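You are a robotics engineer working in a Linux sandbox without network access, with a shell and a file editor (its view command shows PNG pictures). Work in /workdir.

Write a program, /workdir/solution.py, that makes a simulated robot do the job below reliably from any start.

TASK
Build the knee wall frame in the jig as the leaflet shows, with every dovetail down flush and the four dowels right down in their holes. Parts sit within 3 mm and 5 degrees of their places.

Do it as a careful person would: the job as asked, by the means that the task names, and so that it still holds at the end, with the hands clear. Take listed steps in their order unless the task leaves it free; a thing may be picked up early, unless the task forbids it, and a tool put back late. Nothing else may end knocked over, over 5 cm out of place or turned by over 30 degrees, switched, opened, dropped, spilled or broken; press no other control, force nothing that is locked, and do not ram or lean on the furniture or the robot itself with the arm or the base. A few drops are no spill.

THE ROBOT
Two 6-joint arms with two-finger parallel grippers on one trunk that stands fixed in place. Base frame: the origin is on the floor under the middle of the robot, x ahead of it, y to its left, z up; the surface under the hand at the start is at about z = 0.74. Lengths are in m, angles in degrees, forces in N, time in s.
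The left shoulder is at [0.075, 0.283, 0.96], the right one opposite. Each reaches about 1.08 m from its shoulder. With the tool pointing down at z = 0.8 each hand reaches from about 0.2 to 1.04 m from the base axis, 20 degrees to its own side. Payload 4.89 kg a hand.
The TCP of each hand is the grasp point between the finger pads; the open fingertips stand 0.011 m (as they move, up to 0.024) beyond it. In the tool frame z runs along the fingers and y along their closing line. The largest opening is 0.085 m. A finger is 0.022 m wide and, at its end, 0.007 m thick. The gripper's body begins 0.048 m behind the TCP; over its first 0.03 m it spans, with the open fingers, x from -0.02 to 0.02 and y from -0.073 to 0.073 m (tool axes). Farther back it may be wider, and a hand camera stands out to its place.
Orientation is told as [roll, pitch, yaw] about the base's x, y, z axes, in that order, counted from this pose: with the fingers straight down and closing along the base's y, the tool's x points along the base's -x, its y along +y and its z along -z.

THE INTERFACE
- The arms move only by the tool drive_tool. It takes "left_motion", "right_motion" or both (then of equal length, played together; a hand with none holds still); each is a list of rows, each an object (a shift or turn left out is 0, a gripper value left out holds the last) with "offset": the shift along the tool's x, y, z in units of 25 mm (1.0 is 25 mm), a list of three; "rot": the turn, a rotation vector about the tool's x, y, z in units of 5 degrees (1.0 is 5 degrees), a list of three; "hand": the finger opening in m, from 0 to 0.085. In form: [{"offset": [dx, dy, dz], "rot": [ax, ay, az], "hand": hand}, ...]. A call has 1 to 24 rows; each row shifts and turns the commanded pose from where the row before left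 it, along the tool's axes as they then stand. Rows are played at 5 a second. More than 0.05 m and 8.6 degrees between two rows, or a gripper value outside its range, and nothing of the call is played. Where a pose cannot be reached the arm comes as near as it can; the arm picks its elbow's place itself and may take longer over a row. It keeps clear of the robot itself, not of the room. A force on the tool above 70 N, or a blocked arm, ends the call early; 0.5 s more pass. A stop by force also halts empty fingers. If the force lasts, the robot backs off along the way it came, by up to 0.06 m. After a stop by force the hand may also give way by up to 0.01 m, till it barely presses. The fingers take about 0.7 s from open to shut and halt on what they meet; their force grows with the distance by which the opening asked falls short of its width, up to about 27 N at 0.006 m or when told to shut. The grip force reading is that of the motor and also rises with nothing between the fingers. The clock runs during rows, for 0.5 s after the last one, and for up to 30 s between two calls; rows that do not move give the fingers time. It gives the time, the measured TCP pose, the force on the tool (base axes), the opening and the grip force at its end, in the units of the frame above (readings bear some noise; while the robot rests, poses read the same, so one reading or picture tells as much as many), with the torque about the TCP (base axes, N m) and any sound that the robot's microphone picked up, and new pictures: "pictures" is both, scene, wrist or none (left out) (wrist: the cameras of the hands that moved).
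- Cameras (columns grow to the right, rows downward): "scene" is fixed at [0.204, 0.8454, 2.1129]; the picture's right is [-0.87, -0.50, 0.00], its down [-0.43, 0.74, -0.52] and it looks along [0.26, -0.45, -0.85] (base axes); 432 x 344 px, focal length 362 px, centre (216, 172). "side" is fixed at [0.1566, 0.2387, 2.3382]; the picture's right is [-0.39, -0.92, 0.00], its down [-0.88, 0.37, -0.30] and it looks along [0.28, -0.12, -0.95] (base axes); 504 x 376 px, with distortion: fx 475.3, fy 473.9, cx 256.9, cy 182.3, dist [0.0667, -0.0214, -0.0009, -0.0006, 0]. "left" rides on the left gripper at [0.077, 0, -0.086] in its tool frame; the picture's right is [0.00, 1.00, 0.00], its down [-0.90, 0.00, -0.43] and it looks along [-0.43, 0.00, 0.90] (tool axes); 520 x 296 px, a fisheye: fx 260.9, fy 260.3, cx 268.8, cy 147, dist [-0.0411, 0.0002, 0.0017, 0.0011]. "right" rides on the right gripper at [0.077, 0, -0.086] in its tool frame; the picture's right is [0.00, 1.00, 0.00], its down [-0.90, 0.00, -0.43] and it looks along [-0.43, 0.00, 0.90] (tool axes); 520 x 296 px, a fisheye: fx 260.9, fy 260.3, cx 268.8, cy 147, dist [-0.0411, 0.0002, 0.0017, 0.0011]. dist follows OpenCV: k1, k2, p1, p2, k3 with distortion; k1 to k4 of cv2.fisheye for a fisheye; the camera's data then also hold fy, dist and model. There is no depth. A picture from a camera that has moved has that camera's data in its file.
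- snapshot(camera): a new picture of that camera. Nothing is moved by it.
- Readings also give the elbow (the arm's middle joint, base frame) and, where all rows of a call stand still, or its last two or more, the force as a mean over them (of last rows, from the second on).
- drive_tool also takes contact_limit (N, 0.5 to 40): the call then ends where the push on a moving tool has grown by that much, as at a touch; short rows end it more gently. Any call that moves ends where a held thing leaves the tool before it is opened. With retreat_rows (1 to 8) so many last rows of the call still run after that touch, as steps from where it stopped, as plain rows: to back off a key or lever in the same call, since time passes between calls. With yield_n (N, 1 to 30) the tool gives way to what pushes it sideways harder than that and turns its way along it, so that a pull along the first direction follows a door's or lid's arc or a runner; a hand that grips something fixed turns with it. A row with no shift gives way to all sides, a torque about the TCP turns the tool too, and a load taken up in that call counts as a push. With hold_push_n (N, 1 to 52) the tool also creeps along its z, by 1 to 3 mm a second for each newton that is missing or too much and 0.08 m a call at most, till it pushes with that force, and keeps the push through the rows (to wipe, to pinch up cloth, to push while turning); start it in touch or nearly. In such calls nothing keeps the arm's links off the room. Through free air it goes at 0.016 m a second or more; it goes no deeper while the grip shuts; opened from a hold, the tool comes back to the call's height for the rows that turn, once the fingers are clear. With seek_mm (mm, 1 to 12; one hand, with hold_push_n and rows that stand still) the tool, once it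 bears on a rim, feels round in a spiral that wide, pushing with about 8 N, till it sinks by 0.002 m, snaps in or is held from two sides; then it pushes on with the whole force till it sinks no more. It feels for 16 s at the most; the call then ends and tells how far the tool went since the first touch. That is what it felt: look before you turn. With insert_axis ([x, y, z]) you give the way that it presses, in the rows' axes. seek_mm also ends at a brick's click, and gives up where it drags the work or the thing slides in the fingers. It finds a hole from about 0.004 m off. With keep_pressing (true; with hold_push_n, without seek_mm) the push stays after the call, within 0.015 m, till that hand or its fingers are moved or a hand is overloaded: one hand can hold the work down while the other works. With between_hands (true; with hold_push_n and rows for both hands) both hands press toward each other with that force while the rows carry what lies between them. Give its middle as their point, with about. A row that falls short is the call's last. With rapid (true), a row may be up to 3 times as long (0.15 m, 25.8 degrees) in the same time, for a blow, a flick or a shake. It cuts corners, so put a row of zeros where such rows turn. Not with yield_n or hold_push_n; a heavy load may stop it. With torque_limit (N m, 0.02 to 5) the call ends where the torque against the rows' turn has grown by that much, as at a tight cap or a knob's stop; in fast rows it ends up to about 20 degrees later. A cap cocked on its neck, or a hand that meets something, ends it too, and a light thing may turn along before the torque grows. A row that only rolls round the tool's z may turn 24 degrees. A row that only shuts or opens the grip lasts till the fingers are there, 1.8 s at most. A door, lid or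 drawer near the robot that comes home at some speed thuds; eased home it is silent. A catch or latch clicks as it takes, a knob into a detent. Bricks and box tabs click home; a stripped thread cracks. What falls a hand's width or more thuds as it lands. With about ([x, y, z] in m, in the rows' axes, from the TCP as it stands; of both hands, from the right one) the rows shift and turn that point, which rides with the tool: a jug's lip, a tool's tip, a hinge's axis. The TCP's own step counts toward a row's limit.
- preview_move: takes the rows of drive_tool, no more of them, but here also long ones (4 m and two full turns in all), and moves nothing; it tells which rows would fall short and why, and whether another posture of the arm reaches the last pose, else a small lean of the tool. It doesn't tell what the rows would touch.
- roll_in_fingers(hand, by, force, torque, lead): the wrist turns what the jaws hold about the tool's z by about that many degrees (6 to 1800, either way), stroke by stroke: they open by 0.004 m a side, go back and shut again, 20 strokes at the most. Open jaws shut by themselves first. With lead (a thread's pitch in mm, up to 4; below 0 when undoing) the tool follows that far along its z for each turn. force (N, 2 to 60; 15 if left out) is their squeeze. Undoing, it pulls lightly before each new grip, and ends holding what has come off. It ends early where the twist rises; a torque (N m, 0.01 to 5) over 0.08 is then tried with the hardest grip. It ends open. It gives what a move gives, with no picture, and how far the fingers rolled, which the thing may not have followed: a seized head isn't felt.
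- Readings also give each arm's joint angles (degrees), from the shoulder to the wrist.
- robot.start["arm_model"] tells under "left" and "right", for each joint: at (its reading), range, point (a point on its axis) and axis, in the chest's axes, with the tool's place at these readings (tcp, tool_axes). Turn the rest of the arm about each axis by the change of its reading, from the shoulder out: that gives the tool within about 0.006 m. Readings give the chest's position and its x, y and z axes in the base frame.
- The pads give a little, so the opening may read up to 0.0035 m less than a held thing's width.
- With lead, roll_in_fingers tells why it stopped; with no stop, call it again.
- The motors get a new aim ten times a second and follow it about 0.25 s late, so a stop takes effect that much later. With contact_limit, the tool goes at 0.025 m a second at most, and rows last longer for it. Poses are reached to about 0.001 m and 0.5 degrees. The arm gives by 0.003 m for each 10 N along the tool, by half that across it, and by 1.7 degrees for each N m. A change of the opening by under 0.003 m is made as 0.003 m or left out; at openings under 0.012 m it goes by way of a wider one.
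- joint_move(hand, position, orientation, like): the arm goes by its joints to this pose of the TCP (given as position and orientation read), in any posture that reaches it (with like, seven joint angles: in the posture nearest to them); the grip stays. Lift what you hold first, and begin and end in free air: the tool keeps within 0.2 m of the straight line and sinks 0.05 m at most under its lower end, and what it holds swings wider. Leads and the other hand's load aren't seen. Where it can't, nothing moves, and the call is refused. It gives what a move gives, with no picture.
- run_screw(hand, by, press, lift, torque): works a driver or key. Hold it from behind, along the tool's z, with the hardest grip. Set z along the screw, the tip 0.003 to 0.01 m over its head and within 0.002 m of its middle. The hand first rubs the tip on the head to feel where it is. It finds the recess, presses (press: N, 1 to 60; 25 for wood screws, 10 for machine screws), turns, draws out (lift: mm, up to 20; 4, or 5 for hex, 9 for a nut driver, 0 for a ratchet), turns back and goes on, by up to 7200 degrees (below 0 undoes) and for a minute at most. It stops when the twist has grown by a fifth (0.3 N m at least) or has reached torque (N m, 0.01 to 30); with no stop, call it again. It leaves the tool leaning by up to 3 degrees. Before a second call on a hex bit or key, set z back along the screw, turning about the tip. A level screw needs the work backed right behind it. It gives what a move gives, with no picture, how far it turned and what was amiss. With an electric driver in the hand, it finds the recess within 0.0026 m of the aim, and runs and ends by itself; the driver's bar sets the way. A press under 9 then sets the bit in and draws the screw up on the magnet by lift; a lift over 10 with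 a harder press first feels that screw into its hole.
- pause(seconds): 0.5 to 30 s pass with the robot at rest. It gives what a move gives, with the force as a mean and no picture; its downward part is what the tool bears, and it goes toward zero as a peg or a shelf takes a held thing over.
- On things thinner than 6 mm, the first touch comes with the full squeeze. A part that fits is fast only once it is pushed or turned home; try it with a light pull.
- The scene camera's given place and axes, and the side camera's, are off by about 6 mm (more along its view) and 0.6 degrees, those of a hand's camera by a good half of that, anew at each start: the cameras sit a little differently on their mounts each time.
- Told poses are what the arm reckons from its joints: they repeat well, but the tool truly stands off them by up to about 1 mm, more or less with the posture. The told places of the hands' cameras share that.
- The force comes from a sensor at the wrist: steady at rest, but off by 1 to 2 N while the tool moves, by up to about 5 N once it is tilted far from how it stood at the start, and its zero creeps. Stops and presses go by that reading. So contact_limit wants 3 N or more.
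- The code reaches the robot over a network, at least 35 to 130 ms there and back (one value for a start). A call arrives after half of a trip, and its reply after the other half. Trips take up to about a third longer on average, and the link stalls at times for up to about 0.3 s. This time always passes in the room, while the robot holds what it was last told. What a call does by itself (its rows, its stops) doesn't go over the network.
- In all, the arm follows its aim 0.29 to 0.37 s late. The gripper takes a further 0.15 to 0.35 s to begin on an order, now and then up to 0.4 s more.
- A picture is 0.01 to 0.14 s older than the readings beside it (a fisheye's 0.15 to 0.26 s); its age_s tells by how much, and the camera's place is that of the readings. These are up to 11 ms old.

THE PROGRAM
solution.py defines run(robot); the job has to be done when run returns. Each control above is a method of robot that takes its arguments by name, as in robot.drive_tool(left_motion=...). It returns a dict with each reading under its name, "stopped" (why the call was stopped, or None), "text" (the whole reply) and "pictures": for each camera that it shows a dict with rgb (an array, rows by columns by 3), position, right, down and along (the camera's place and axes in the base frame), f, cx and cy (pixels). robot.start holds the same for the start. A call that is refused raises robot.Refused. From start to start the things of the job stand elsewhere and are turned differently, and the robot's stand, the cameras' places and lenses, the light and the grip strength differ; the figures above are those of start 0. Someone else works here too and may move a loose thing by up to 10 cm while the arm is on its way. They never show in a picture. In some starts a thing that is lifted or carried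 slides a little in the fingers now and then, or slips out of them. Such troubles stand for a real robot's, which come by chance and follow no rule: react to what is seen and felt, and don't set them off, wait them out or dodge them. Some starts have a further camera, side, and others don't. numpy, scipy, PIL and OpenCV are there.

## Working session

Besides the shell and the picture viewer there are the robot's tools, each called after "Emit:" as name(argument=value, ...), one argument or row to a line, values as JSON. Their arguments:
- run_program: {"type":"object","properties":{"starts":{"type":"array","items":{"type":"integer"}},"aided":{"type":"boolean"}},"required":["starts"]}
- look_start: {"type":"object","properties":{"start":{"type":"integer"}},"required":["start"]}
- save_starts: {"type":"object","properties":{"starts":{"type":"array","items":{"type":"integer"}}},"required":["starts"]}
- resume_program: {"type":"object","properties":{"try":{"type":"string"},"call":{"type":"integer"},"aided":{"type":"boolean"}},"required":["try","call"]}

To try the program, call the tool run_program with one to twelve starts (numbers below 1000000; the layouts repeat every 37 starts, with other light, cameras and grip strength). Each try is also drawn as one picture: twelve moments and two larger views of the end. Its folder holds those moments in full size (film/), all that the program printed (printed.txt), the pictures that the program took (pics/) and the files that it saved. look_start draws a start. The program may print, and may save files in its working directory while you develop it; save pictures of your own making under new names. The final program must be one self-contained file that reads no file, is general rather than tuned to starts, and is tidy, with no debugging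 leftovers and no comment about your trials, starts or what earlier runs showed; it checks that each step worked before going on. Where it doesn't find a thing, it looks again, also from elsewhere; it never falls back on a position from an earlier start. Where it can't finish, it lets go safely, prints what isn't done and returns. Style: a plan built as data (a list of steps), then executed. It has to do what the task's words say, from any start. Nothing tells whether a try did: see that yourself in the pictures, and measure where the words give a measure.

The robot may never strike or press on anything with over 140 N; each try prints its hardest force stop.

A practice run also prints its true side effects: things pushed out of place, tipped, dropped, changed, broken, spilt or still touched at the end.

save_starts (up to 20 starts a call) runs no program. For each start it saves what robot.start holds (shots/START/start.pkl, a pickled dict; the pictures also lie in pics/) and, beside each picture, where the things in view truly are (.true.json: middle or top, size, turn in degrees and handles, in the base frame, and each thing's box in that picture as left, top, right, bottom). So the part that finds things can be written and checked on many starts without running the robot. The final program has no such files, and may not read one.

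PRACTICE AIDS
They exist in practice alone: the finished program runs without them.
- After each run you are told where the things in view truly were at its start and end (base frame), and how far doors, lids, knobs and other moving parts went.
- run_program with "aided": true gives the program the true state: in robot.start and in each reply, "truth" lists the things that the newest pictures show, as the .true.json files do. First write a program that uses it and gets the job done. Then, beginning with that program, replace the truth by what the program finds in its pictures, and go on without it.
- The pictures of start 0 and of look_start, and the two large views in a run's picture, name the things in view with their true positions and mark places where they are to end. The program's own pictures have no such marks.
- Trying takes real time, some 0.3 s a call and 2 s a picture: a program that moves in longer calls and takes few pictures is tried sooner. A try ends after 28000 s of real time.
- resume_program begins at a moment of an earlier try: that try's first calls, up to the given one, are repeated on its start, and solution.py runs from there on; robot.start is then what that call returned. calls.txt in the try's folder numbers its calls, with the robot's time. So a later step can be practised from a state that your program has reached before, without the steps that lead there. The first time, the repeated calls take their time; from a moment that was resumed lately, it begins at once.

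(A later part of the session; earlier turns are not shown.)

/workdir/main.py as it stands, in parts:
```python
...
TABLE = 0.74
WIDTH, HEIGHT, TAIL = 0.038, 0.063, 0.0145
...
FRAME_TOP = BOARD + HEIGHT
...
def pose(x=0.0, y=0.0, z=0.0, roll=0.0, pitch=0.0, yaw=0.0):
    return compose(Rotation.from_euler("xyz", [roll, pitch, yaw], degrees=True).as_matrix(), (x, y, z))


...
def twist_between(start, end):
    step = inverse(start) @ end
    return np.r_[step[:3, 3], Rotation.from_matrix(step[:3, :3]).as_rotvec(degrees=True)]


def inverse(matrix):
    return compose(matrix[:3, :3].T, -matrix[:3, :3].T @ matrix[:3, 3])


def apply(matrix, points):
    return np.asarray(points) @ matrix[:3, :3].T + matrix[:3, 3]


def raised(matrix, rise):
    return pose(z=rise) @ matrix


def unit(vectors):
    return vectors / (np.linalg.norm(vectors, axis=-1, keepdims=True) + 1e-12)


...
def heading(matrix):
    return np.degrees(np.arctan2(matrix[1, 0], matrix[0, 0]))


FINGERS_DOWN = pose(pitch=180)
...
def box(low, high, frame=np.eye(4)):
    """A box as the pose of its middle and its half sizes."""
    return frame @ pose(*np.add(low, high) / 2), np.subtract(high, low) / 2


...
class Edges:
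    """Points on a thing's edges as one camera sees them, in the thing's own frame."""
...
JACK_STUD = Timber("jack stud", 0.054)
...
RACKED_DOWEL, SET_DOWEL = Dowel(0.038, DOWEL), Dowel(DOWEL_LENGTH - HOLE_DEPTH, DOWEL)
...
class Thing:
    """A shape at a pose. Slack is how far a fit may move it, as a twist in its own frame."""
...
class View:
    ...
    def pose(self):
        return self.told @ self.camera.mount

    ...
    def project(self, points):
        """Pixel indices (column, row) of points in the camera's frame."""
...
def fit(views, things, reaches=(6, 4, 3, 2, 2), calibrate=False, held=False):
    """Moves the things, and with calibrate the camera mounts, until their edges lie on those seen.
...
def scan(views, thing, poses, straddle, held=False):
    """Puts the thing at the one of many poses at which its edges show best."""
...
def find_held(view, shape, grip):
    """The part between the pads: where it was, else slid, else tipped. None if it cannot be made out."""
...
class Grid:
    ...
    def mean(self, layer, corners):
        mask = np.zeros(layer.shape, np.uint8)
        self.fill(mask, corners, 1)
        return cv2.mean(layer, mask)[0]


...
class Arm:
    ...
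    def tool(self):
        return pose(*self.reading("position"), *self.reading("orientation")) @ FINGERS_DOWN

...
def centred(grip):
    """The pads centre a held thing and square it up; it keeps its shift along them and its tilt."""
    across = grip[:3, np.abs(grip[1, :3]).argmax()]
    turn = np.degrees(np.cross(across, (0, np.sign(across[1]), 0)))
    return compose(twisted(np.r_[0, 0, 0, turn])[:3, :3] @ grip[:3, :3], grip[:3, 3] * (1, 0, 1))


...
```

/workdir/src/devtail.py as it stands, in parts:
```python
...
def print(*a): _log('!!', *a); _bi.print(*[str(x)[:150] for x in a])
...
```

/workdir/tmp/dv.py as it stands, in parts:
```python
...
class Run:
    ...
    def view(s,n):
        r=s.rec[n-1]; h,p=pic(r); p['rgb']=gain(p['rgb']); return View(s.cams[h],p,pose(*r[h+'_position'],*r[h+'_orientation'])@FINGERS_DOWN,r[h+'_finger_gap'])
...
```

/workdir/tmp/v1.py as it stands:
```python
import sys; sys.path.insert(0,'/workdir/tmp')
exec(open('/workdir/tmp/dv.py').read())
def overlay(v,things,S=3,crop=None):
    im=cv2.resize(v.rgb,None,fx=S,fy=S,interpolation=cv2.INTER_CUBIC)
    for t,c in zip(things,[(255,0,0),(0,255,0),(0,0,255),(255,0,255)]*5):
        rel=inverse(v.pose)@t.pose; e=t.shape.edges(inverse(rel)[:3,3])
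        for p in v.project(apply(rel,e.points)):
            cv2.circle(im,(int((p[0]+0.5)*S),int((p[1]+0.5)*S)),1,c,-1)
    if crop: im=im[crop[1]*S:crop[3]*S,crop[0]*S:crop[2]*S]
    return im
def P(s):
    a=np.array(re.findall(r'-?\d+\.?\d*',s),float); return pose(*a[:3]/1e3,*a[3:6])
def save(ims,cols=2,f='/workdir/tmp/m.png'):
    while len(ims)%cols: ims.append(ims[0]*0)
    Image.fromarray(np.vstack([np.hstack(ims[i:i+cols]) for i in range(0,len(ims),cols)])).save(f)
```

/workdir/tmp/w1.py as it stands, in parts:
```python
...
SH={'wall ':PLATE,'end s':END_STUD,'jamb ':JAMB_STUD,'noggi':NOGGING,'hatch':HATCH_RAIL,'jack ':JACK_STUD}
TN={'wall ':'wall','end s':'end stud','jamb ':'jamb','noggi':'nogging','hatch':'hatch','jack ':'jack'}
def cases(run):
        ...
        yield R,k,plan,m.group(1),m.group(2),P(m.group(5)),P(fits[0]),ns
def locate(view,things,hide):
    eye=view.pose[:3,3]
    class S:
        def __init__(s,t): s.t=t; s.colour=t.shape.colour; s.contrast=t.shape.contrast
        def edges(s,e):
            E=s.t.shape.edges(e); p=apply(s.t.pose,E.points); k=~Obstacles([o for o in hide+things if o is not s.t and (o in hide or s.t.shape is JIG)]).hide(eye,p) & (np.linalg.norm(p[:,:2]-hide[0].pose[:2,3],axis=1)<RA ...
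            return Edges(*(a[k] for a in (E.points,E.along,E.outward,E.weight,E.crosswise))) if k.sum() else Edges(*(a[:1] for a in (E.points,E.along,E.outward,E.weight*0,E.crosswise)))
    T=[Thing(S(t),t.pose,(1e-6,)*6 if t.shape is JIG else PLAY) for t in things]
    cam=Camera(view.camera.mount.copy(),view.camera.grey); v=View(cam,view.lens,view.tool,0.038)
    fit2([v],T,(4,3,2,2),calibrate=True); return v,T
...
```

View /workdir/tmp/m.png

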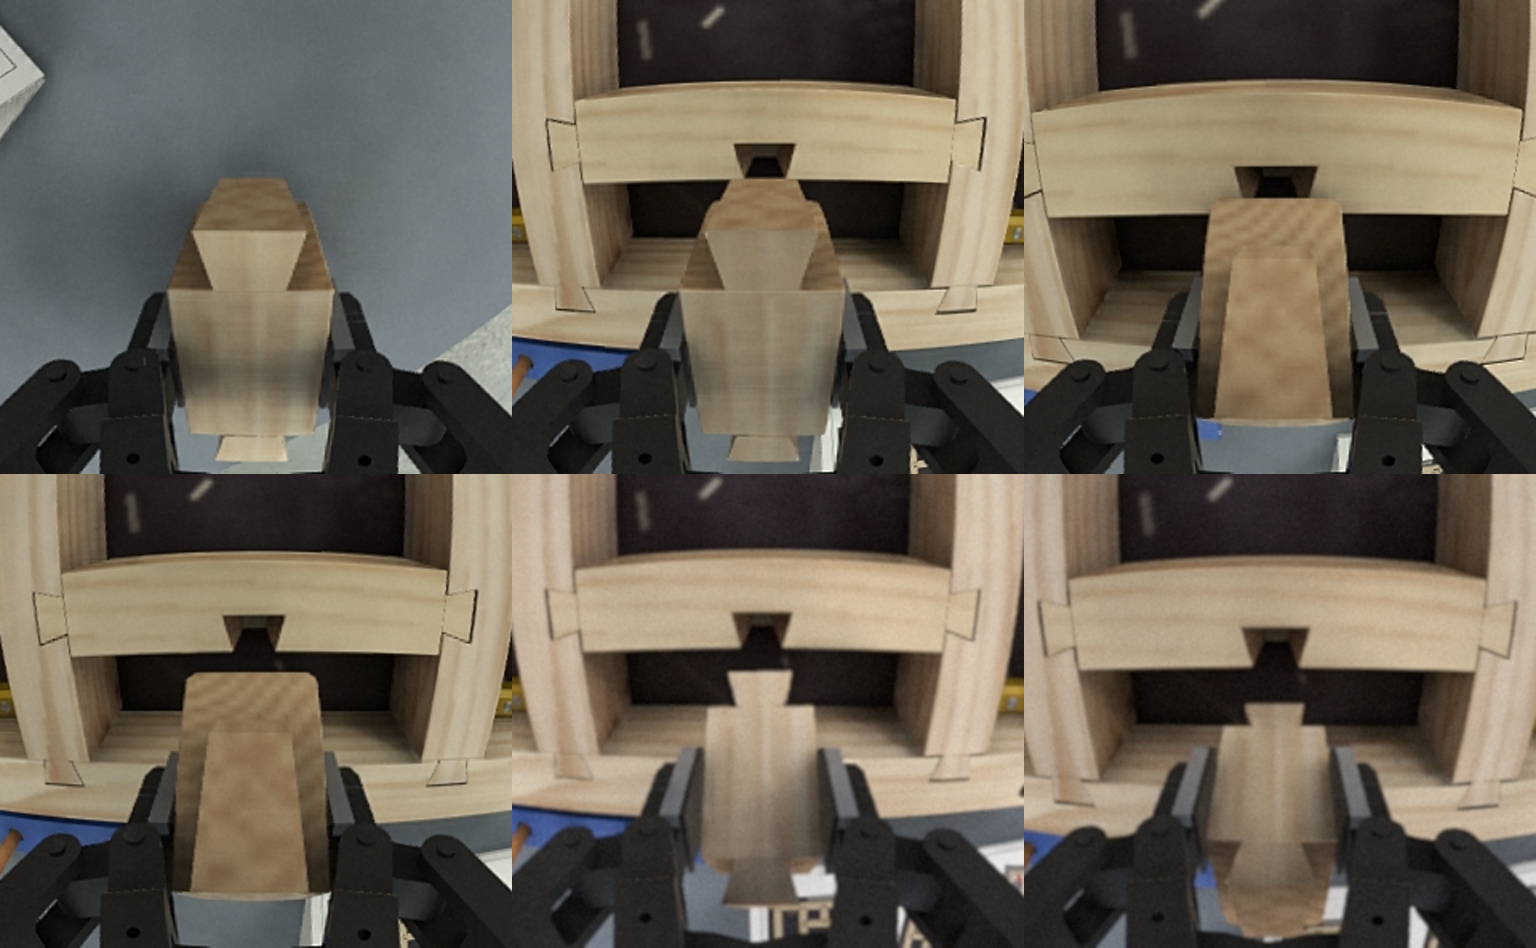

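```bash
cd /workdir; cp -r src old/src_v4; cat > tmp/solid.py <<'EOF'
def hidden_by(boxes, eye, points):
    ends = np.vstack([eye, points + 0.004 * unit(eye - points)])
    hidden = np.zeros(len(points), bool)
    for frame, half in boxes:
        local = apply(inverse(frame), ends)
        low, high = ((side * half - local[0]) / (local[1:] - local[0] + 1e-12) for side in (1, -1))
        enters, leaves = np.minimum(low, high).max(axis=1), np.maximum(low, high).min(axis=1)
        hidden |= np.maximum(enters, 0) < np.minimum(leaves, 1)
    return hidden
class Solid(Bar):
    def __init__(self, timber):
        self.__dict__.update(timber.__dict__)
        end, tip, face, (x, y, z) = timber.body / 2, timber.length / 2, WIDTH / 2, np.eye(3)
        foot, flank = end - 0.0025 * timber.tails, unit(y - 0.27 * x)
        quarter = [((end, face, 0), (end, face, -0.045), x, y), ((end, face, -0.045), (foot, face, -HEIGHT), x, y),
                   ((foot, face, -HEIGHT), (foot, 0, -HEIGHT), x, -z), ((foot, face, -HEIGHT), (0, face, -HEIGHT), y, -z)]
        if timber.tails:
            quarter += [((tip, 0.012, 0), (tip, 0.012, -0.037), x, flank), ((tip, 0.012, -0.037), (tip, 0, -0.037), x, -z),
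                        ((tip, 0.012, -0.037), (end, 0.008, -0.04), flank, -z)]
        rows = [(p, a, z, o) for p, a, o in zip(self.points, self.along, self.outward)]
        for edge, a, b in product(quarter, (1, -1), (1, -1)):
            start, stop, first, second = np.array(edge) * (a, b, 1)
            count = int(np.linalg.norm(stop - start) / 0.004)
            rows += [(start + (k + 0.5) / count * (stop - start), unit(stop - start), first, second) for k in range(count)]
        self.points, self.along, self.first, self.second = np.array(rows).transpose(1, 0, 2)
        self.cores = [box((-foot, 0.001 - face, 0.001 - HEIGHT), (foot, face - 0.001, -0.001)), box((0.001 - tip, -0.009, -0.036), (tip - 0.001, 0.009, -0.001))]
    def edges(self, eye):
        sight = eye - self.points
        first, second = (np.sum(unit(sight) * normal, axis=1) for normal in (self.first, self.second))
        shown = (np.maximum(first, second) > 0.1) & ~hidden_by(self.cores, eye, self.points)
        lesser = np.minimum(first, second)
        weight = np.select([lesser < 0.01, lesser < 0.06], [1.0, 0.05], CREASE)
        outward = np.where((first > second)[:, None], self.second, self.first)
        weight = weight * np.where(self.points[:, 2] < 0, LOWER, 1)
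        return Edges(self.points[shown], self.along[shown], outward[shown], weight[shown], (np.abs(self.points[:, 1]) < WIDTH / 2 - 1e-4)[shown])
CREASE, LOWER = 0.4, 1.0
EOF
cat > tmp/y2.py <<'EOF'
exec(open('/workdir/tmp/v1.py').read()); exec(open('/workdir/tmp/solid.py').read())
import time
R=Run('016_start13'); R2=Run('016_start26')
S=Solid(JACK_STUD); ims=[]
for r,ns in ((R,(250,254,261,266)),(R2,(295,301))):
  for n in ns:
    v=r.view(n); grip=inverse(pose(0,0,-0.012)@FINGERS_DOWN)
    t0=time.time(); res=[]
    for pitch in range(-100,101,4):
        base=v.tool@pose(pitch=pitch)@grip
        poses=[v.tool@pose(x,0,z,pitch=pitch)@grip for x in np.arange(-0.016,0.0161,0.002) for z in np.arange(-0.012,0.02,0.002)]
        h=Thing(S,base,(0.003, 0.0005, 0.003, 0.3, 3, 0.3)); scan([v],h,poses,0.0012,held=True); fit([v],[h],(4,3,2,2),held=True)
        g=inverse(v.tool)@h.pose@inverse(grip)
        res.append((round(float(sum(h.support)),2),np.round(h.support,2),np.round(twist_between(np.eye(4),g)[[0,2,4]]*[1e3,1e3,1],1),h))
    res.sort(key=lambda e:-e[0]); tr=[(t['tilt']) for t in r.rec[n-1]['truth'] if 'jack' in t['name']]
    print(n,tr,round(time.time()-t0,1)); seen=[]
    for e in res:
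        if all(abs(e[2][2]-s)>8 for s in seen): seen.append(e[2][2]); print('   ',*e[:3])
        if len(seen)>3: break
    ims.append(overlay(v,[res[0][3]],2,(140,60,400,296)))
save(ims,3)
EOF
python3 tmp/y2.py
```

```text
250 [0, 0] 0.7
    1.46 [0.84 0.62] [-1.6  1.6 -0.6]
    1.13 [0.39 0.74] [ -3.4 -11.  -19.7]
    1.11 [0.57 0.54] [ -5.7 -11.2 -29.6]
    0.9 [0.44 0.46] [ -6.4 -10.4 -49.7]
254 [1, 0] 0.7
    1.59 [0.95 0.64] [-2.2  0.8 -0.1]
    1.0 [0.63 0.37] [ -7.5 -10.9 -33.5]
    0.92 [0.69 0.23] [ 13.2   0.9 -93.6]
    0.89 [0.36 0.53] [  0.6 -11.7 -12. ]
261 [37, 0] 0.7
    1.48 [0.9  0.58] [-17.4   0.1  39.6]
    1.38 [0.85 0.53] [  5.7   3.6 -45. ]
    0.93 [0.55 0.38] [ 14.4  -1.8 -87.2]
    0.85 [0.38 0.47] [  4.6   3.9 -31.9]
266 [37, 0] 0.7
    1.5 [0.9  0.61] [-17.3  -1.2  38.3]
    1.24 [0.76 0.48] [ 11.8  13.6 -49.7]
    0.92 [0.56 0.37] [  0.3  -8.6 -26.8]
    0.92 [0.5  0.42] [-13.5   5.5  46.9]
295 [54, 0] 0.7
    0.8 [0.31 0.49] [  3.5  -0.4 -64.8]
    0.75 [0.33 0.43] [  0.1  -6.2 -32.3]
    0.73 [0.38 0.34] [ -5.6  11.3 -46.6]
    0.67 [0.36 0.31] [ 10.2  -2.3 -87.5]
301 [80, 0] 0.7
    1.12 [0.8  0.33] [-12.4  19.9 -75.9]
    1.05 [0.38 0.66] [-10.   -2.2 -53.2]
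    0.94 [0.4  0.54] [-10.2  -0.1 -25. ]
    0.86 [0.47 0.39] [  2.2   1.  -87.6]
```

View /workdir/tmp/m.png

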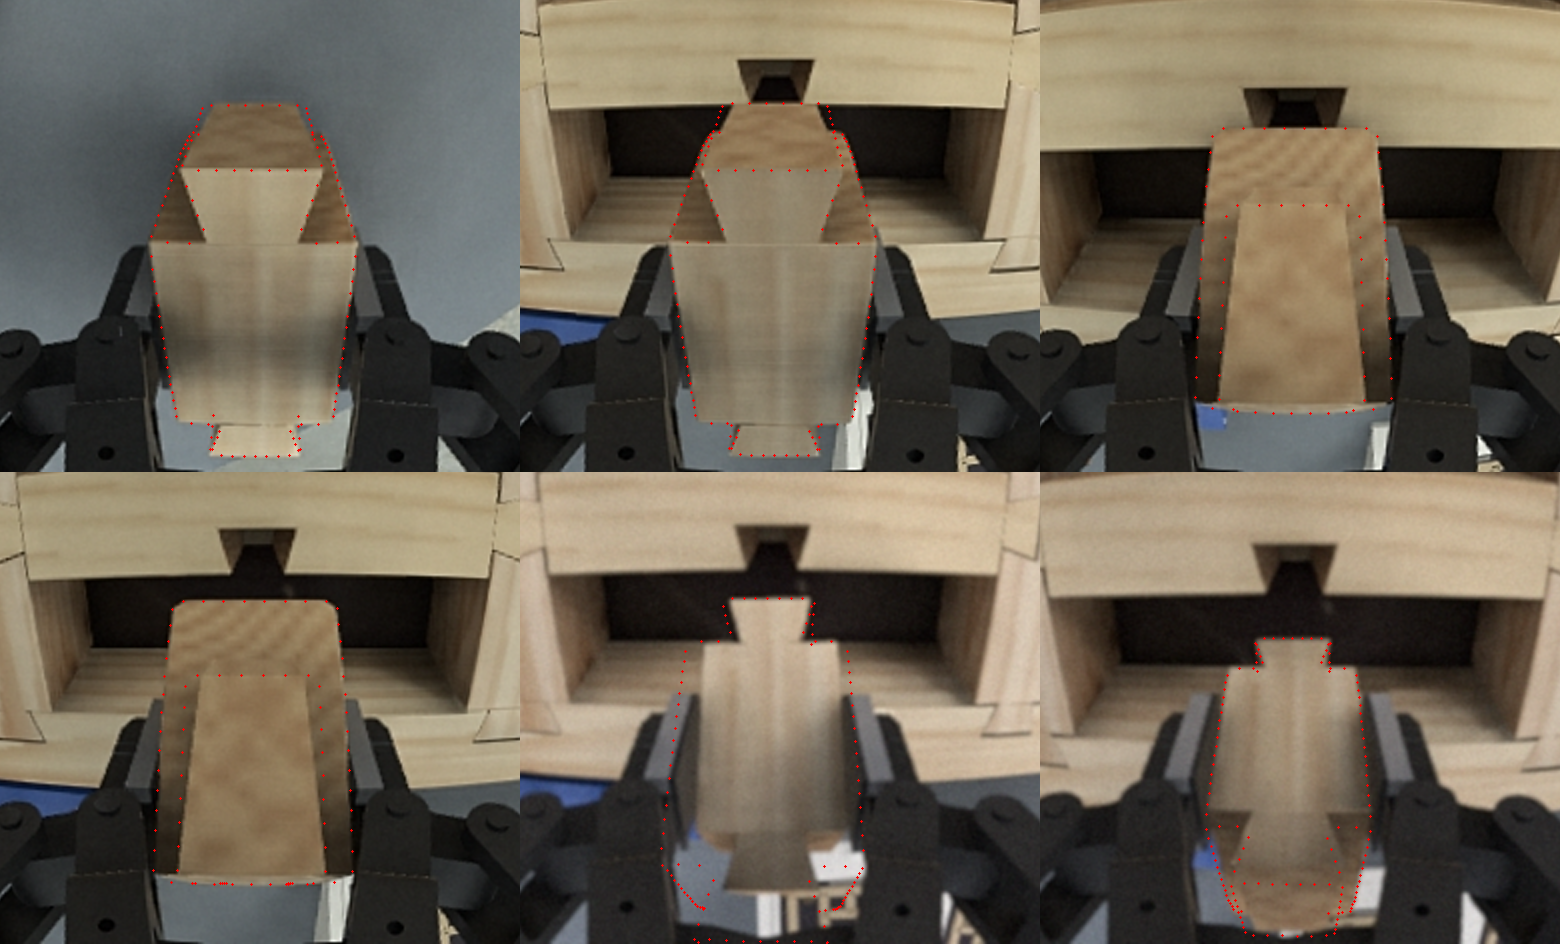

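```bash
cd /workdir; python3 - <<'EOF'
s=open('tmp/solid.py').read()
s=s.replace("(tip, 0.012, -0.037)","(tip, 0.0103, -0.037)").replace("(end, 0.008, -0.04)","(end, 0.0065, -0.04)").replace("-0.009, -0.036), (tip - 0.001, 0.009,","-0.008, -0.036), (tip - 0.001, 0.008,")
open('tmp/solid.py','w').write(s)
s=open('tmp/y2.py').read()
s=s.replace("poses=[v.tool@pose(x,0,z,pitch=pitch)@grip for x in np.arange(-0.016,0.0161,0.002) for z in np.arange(-0.012,0.02,0.002)]","poses=base@SH")
s=s.replace("S=Solid","SH=np.array([pose(x,0,z) for x in np.arange(-0.03,0.0301,0.002) for z in np.arange(-0.03,0.012,0.002)])\nS=Solid")
s=s.replace("g=inverse(v.tool)@h.pose@inverse(grip)","g=pose(0,0,0.0)@inverse(h.pose)@v.tool@FINGERS_DOWN")
s=s.replace("tr=[(t['tilt']) for","tr=[(t['tilt'],np.round(apply(inverse(v.tool),t['centre'])*1e3)) for")
s=s.replace("print('   ',*e[:3])","print('   ',*e[:3],np.round(apply(inverse(v.tool)@e[3].pose,(0,0,-HEIGHT/2))*1e3))")
open('tmp/y2.py','w').write(s)
EOF
python3 tmp/y2.py
```

```text
250 [(0, array([ 0.,  0., 21.])), (0, array([1084., -390.,   25.]))] 0.8
    1.63 [0.84 0.78] [ -1.5 -10.4   0.6] [-2. -0. 21.]
    1.18 [0.6  0.58] [-11.4 -17.9  33.9] [-17.   0.   5.]
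    1.04 [0.46 0.58] [-14.8 -22.3  43.9] [-17.  -0.  -4.]
    0.87 [0.44 0.43] [ -1.8 -23.2  13.4] [-4. -0.  8.]
254 [(1, array([-1., -0., 20.])), (0, array([ 234., -508.,  123.]))] 0.8
    1.67 [0.94 0.74] [ -2.3 -11.1   0.1] [-2.  0. 20.]
    1.0 [0.63 0.37] [-12.3 -16.9  33.5] [-18.  -0.   5.]
    0.95 [0.53 0.42] [ -0.4 -21.   56. ] [-9.  0.  6.]
    0.93 [0.38 0.55] [  3.2 -11.7  20.6] [-4. -0. 20.]
261 [(37, array([-4., -0., 15.])), (0, array([ 235., -508.,   75.]))] 0.8
    1.66 [0.86 0.79] [-15.  -21.8 -39.2] [-6.  0. 17.]
    1.35 [0.82 0.53] [  6.5 -13.7  45.4] [-8.  0. 17.]
    1.02 [0.19 0.84] [ 20.7   8.  -99.7] [ 35.   0. -27.]
    0.97 [0.53 0.44] [-13.7 -17.9 -51.1] [ 2.  0. 19.]
266 [(37, array([-3., -0., 15.])), (0, array([ 233., -507.,  120.]))] 0.8
    1.64 [0.96 0.68] [-14.3 -22.9 -40. ] [-5.  0. 16.]
    1.22 [0.76 0.46] [ 18.  -12.4  50. ] [-3.  0. 26.]
    1.06 [0.5  0.56] [-14.1 -18.3 -50.6] [ 1.  0. 19.]
    0.97 [0.56 0.41] [ -3.9 -19.7  27.9] [-9.  0.  9.]
295 [(54, array([-26.,   1.,  37.])), (0, array([ 244., -607.,  118.]))] 0.8
    1.92 [0.97 0.95] [14.5 13.9 50.8] [-26.   1.  40.]
    1.21 [0.67 0.53] [ 9.2 18.  37.9] [-23.   1.  45.]
    1.08 [0.47 0.61] [ 0.5 18.  22.8] [-19.   0.  46.]
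    0.95 [0.11 0.84] [  27.7   12.4 -100.4] [ 38.   0. -35.]
301 [(80, array([-31.,   1.,  24.])), (0, array([ 241., -606.,  106.]))] 0.8
    1.44 [0.89 0.55] [19.9  3.7 79.9] [-31.   1.  26.]
    1.01 [0.44 0.57] [-7.7 -4.5 51. ] [-26.  -0.  11.]
    0.84 [0.45 0.38] [-19.7 -19.7 -16.3] [-16.  -1.  17.]
    0.81 [0.3  0.51] [ -2.6 -19.1  32.5] [-9.  1.  9.]
```

View /workdir/tmp/m.png

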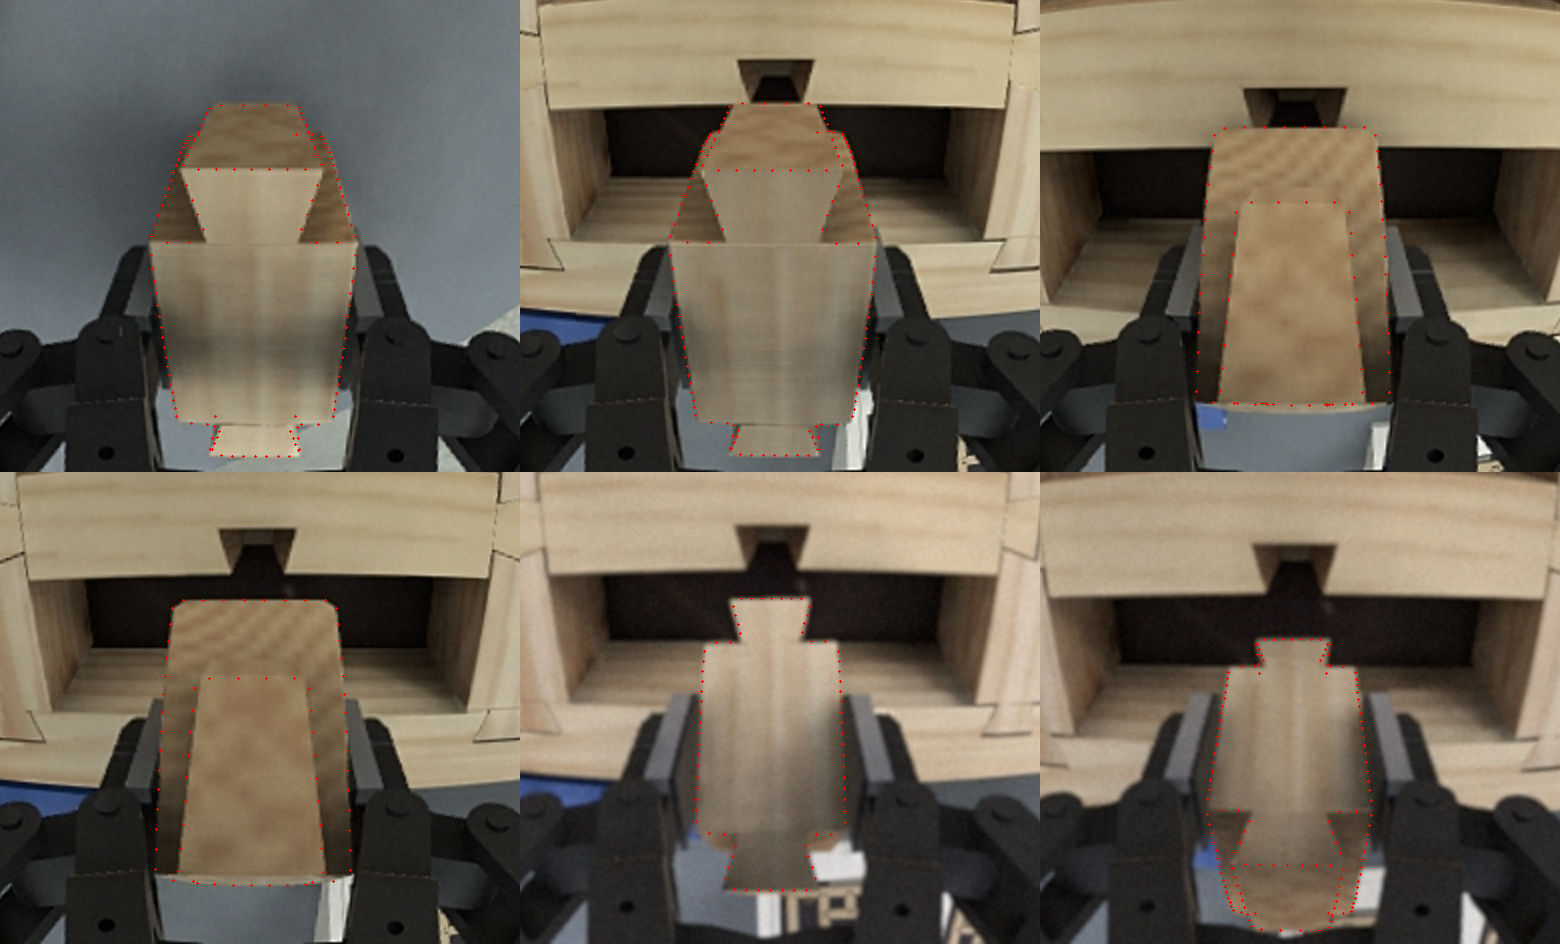

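```bash
cd /workdir; cat > tmp/w2.py <<'EOF'
src=open('/workdir/tmp/w1.py').read(); exec(src[:src.index('def locate')]); exec(open('/workdir/tmp/solid.py').read())
SO={k:Solid(v) for k,v in SH.items()}
out=[]
for run in sys.argv[1:]:
    for R,k,plan,name,arm,seat,part,ns in cases(run):
        v1,v2=R.view(ns[1]),R.view(ns[2]); es=[]; sup=[]
        if 'truth' not in R.rec[ns[2]-1]: continue
        for sh,CREASE,LOWER in ((SH[name],0,0),(SO[name],0.4,1),(SO[name],0.4,0.3),(SO[name],0.2,0.6)):
            h1=find_held(v1,sh,centred(inverse(v1.tool)@part))
            if not h1: print('none1',run,name); break
            lev=Thing(sh,pose(*h1.pose[:2,3],TABLE+HEIGHT,yaw=heading(h1.pose)),(0.003,0.003,1e-6,1e-6,1e-6,0.3)); fit([v1],[lev],(3,2,2),held=True)
            bias=inverse(h1.pose)@lev.pose; g1=centred(inverse(v1.tool)@h1.pose)
            h2=find_held(v2,sh,g1)
            if not h2: print('none2',run,name); break
            tr=min([t for t in R.rec[ns[2]-1]['truth'] if TN[name] in t['name']],key=lambda t:np.linalg.norm(np.subtract(t['centre'],h2.pose[:3,3])))
            jt=np.round(R.jig[:2,3]/0.025)*0.025
            truerot=(v2.tool@inverse(v1.tool)@lev.pose)[:3,:3]
            if abs(np.degrees(np.arccos(truerot[2,2]))-tr['tilt'])>1.3: break
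            tb=np.array(tr['centre'])+truerot@(0,0,-HEIGHT/2); tb[:2]+=R.jig[:2,3]-jt
            es+=[(apply(p,(0,0,-HEIGHT))-tb)@seat[:3,:3] for p in (h2.pose,h2.pose@bias)]; sup.append((min(h1.support),min(h2.support)))
        else: out.append((run,name,arm,np.array(es)*1e3,sup))
for n in list(SH)+[None]:
    a=np.array([o[3] for o in out if n in (None,o[1])]); print(n,len(a),'x rms',np.sqrt((a[:,:,0]**2).mean(0)),'max',np.abs(a[:,:,0]).max(0),'z',np.sqrt((a[:,:,2]**2).mean(0)))
    s=np.array([o[4] for o in out if n in (None,o[1])]); print('     sup min',s.min(axis=(0,2)),'p10',np.percentile(s,10,axis=(0,2)))
EOF
python3 tmp/w2.py $(ls runs | grep -E "^016|^010|^011") 2>&1 | tail -30
```

```text
/workdir/tmp/w2.py:18: RuntimeWarning: invalid value encountered in arccos
  if abs(np.degrees(np.arccos(truerot[2,2]))-tr['tilt'])>1.3: break
none2 016_start26 jack 
wall  32 x rms [0.77 0.9  0.77 0.9  0.77 0.9  0.77 0.89] max [1.71 2.13 1.71 2.14 1.71 2.13 1.69 2.12] z [0.39 0.39 0.39 0.39 0.4  0.39 0.39 0.39]
     sup min [0.86 0.86 0.85 0.87] p10 [0.92 0.93 0.93 0.92]
end s 32 x rms [1.05 0.84 1.04 0.84 1.04 0.83 1.03 0.83] max [2.06 2.11 2.06 2.1  2.06 2.1  2.05 2.1 ] z [0.69 0.38 0.69 0.38 0.69 0.38 0.7  0.38]
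     sup min [0.72 0.68 0.68 0.66] p10 [0.89 0.89 0.89 0.89]
jamb  32 x rms [0.72 0.6  0.76 0.62 0.76 0.62 0.74 0.62] max [1.72 1.28 1.75 1.28 1.75 1.27 1.72 1.27] z [0.61 0.36 0.65 0.36 0.65 0.36 0.7  0.37]
     sup min [0.77 0.84 0.84 0.81] p10 [0.89 0.89 0.89 0.88]
noggi 27 x rms [1.13 1.   1.18 0.92 1.16 0.9  1.15 0.98] max [2.38 2.29 2.24 2.11 2.28 2.2  2.24 2.22] z [0.55 0.38 0.55 0.38 0.55 0.38 0.55 0.38]
     sup min [0.59 0.58 0.6  0.6 ] p10 [0.75 0.68 0.74 0.71]
hatch 27 x rms [0.65 0.6  0.66 0.6  0.66 0.6  0.65 0.61] max [1.49 1.49 1.49 1.49 1.48 1.49 1.47 1.51] z [0.57 0.44 0.57 0.44 0.57 0.44 0.58 0.46]
     sup min [0.7  0.71 0.71 0.69] p10 [0.76 0.76 0.76 0.77]
jack  23 x rms [1.43 0.75 0.97 0.63 1.12 0.62 1.   0.71] max [2.56 1.46 1.71 1.46 1.88 1.4  1.75 1.53] z [0.73 0.38 0.65 0.42 0.65 0.39 0.66 0.4 ]
     sup min [0.62 0.53 0.59 0.52] p10 [0.67 0.59 0.65 0.63]
None 173 x rms [0.97 0.8  0.91 0.77 0.93 0.76 0.9  0.79] max [2.56 2.29 2.24 2.14 2.28 2.2  2.24 2.22] z [0.59 0.39 0.59 0.4  0.59 0.39 0.6  0.4 ]
     sup min [0.59 0.53 0.59 0.52] p10 [0.79 0.69 0.76 0.72]
```

```bash
cd /workdir; grep -nE "^#(36[5-9]|37[0-9]|38[0-2]) |fit .*dowel" runs/016_start22/log.txt | sed -n '/#365/,/#382/p' | cut -c1-200; cat > tmp/y3.py <<'EOF'
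exec(open('/workdir/tmp/v1.py').read())
ims=[]
for run in sys.argv[1:]:
    R=Run(run); L=R.log.split('\n'); k=0
    for i,l in enumerate(L):
        m=re.match(r'   fit  dowel moved .* sup \[(.*?)\] (\[.*?\]\[.*?\])',l); n=re.match(r'#(\d+) pic',L[i-1])
        if m and n and abs(P(m.group(2))[2,3]-0.841)<0.006:
            v=R.view(int(n.group(1))); p=P(m.group(2)); seat=raised(p,FRAME_TOP+0.025-p[2,3]); c=v.project(apply(inverse(v.pose),apply(seat,(0,0,-0.008)))).astype(int)
            print(run,n.group(1),round((p[2,3]-seat[2,3])*1e3,1),m.group(1))
            if k<3 and c.min()>30: ims.append(overlay(v,[Thing(SET_DOWEL,seat),Thing(SET_DOWEL,p)],6,(c[0]-30,c[1]-30,c[0]+30,c[1]+30))); k+=1
save(ims,3)
EOF
python3 tmp/y3.py 016_start22 016_start24
```

```text
488:#365 pic right [('locat', [0.845, -0.108, 0.777], -90.0, 0), ('locat', [0.825, -0.162, 0.888], -110.0, 0)]
489:   fit held dowel moved [0.03 -0.13 0.52 0.16 -0.04 0.00] sup [0.69 0.94] [825.2 -161.0 920.7][0.1 -0.0 0.2] tool [0.1 -0.1 1.0][-179.8 0.0 -180.0]
490:   fit held dowel moved [0.03 -0.12 0.04 0.16 -0.04 0.00] sup [0.69 0.94] [825.2 -161.0 920.7][0.1 -0.0 0.2] tool [0.1 -0.1 1.0][-179.8 0.0 -180.0]
491:   fit held dowel moved [2.45 -0.08 -2.16 0.16 1.27 0.00] sup [0.60 0.94] [823.8 -161.0 922.1][0.1 -0.7 0.2] tool [1.5 -0.1 -0.4][-179.8 0.7 180.0]
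493:#366 r t789 n5 [764.7 -160.2 889.9] [-0.1 -0.1 0.2] F[0.3 0.8 0.2] T[-0.10 0.05 0.03] g11.9  
494:#367 r t794 n19 [765.3 -160.0 841.6] [0.1 0.2 -0.1] F[-2.1 0.8 6.7] T[-0.17 -0.05 0.03] g11.9 {'contact_limit': 9} 
495:#368 pic right [('locat', [0.764, -0.161, 0.807], -110.0, 0)]
496:   fit held dowel moved [0.01 -0.15 0.02 -0.02 -0.01 0.00] sup [0.45 0.88] [765.3 -160.2 840.6][0.1 0.2 -0.1] tool [0.1 -0.2 1.0][180.0 0.0 180.0]
497:   fit held dowel moved [0.01 -0.15 0.02 -0.02 -0.01 0.00] sup [0.45 0.88] [765.3 -160.2 840.6][0.1 0.2 -0.1] tool [0.1 -0.2 1.0][180.0 0.0 180.0]
498:   fit held dowel moved [0.84 -0.09 -0.66 -0.03 -0.16 0.00] sup [0.45 0.98] [770.9 -160.1 835.8][0.1 12.0 -0.1] tool [-5.5 -0.1 5.8][180.0 -11.8 180.0]
499:#369 r t797 n2 [765.4 -160.0 841.7] [0.1 0.2 -0.1] F[-1.1 1.0 1.0] T[-0.14 -0.15 0.05] g27.5  
500:#370 r t799 n9 [765.2 -160.4 977.9] [0.1 0.2 -0.1] F[-1.4 0.1 0.6] T[-0.03 -0.18 0.01] g27.5  
501:#371 r t801 n3 [725.2 -159.9 930.5] [0.1 0.3 -0.1] F[-1.3 0.1 0.4] T[-0.01 -0.17 0.04] g84.7  
502:#372 pic right [('locat', [0.764, -0.161, 0.807], -110.0, 0)]
503:   fit  dowel moved [0.07 0.30 -0.18 0.00 -0.00 0.00] sup [0.97 0.77] [764.7 -159.7 843.9][-0.0 -0.0 0.0] 
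504:#373 r t805 n3 [764.2 -159.5 917.5] [0.1 0.0 -0.1] F[-1.0 1.0 0.2] T[-0.13 -0.13 0.02] g0.0  
505:#374 r t806 n3 [764.7 -160.0 877.4] [0.1 0.0 -0.1] F[-1.3 0.0 1.3] T[-0.01 -0.17 0.02] g0.0  
506:#375 r t809 n18 [765.2 -160.2 864.2] [-0.1 -0.2 0.2] F[-1.6 1.0 2.4] T[-0.10 -0.07 0.03] g0.0 {'contact_limit': 18} stopped in row 10 (right hand): the force on the tool changed by as much as was 
507:#376 r t810 n3 [764.6 -160.9 913.8] [-0.1 -0.2 0.2] F[-0.4 0.6 -0.2] T[-0.08 -0.05 0.02] g0.0  
508:#377 r t812 n3 [765.2 -159.8 929.9] [-0.1 -0.2 0.2] F[-0.5 -0.2 0.7] T[0.04 -0.08 0.02] g0.0  
509:#378 r t813 n3 [723.6 -160.2 929.9] [0.3 -0.1 0.2] F[-0.4 0.3 -0.2] T[-0.02 -0.03 0.00] g85.3  
510:#379 pic right [('locat', [0.764, -0.161, 0.807], -110.0, 0)]
511:   fit  dowel moved [0.03 0.07 0.15 0.00 -0.00 -0.00] sup [0.97 0.98] [764.6 -159.9 844.2][-0.0 -0.0 0.0] 
514:#380 r t815 n2 [725.0 -161.4 929.9] [-0.4 -0.1 -0.3] F[-0.5 0.7 0.7] T[-0.09 -0.05 0.01] g85.3  
515:#381 pic right [('locat', [0.764, -0.161, 0.807], -110.0, 0)]
516:   fit  dowel moved [-0.00 0.91 0.11 -0.00 -0.00 -0.00] sup [0.97 0.98] [764.6 -160.0 843.2][-0.0 -0.0 0.0] 
517:#382 r t819 n3 [764.5 -160.9 917.1] [0.2 0.2 0.3] F[-1.3 0.7 0.3] T[-0.10 -0.17 0.03] g0.0  
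016_start22 299 -2.6 0.13 0.45
016_start22 330 -1.1 0.97 0.98
016_start22 342 6.5 0.03 0.66
016_start22 372 3.9 0.97 0.77
016_start22 379 4.2 0.97 0.98
016_start22 381 3.2 0.97 0.98
016_start22 388 4.2 0.97 0.98
016_start22 556 3.2 0.97 0.88
016_start22 563 3.3 0.97 0.98
016_start22 637 -2.0 0.08 0.02
016_start22 704 1.6 0.97 0.98
016_start24 306 -0.1 0.97 0.98
016_start24 321 2.4 0.08 0.66
016_start24 353 3.6 0.97 0.98
016_start24 360 3.9 0.97 0.98
016_start24 456 1.0 0.97 0.98
```

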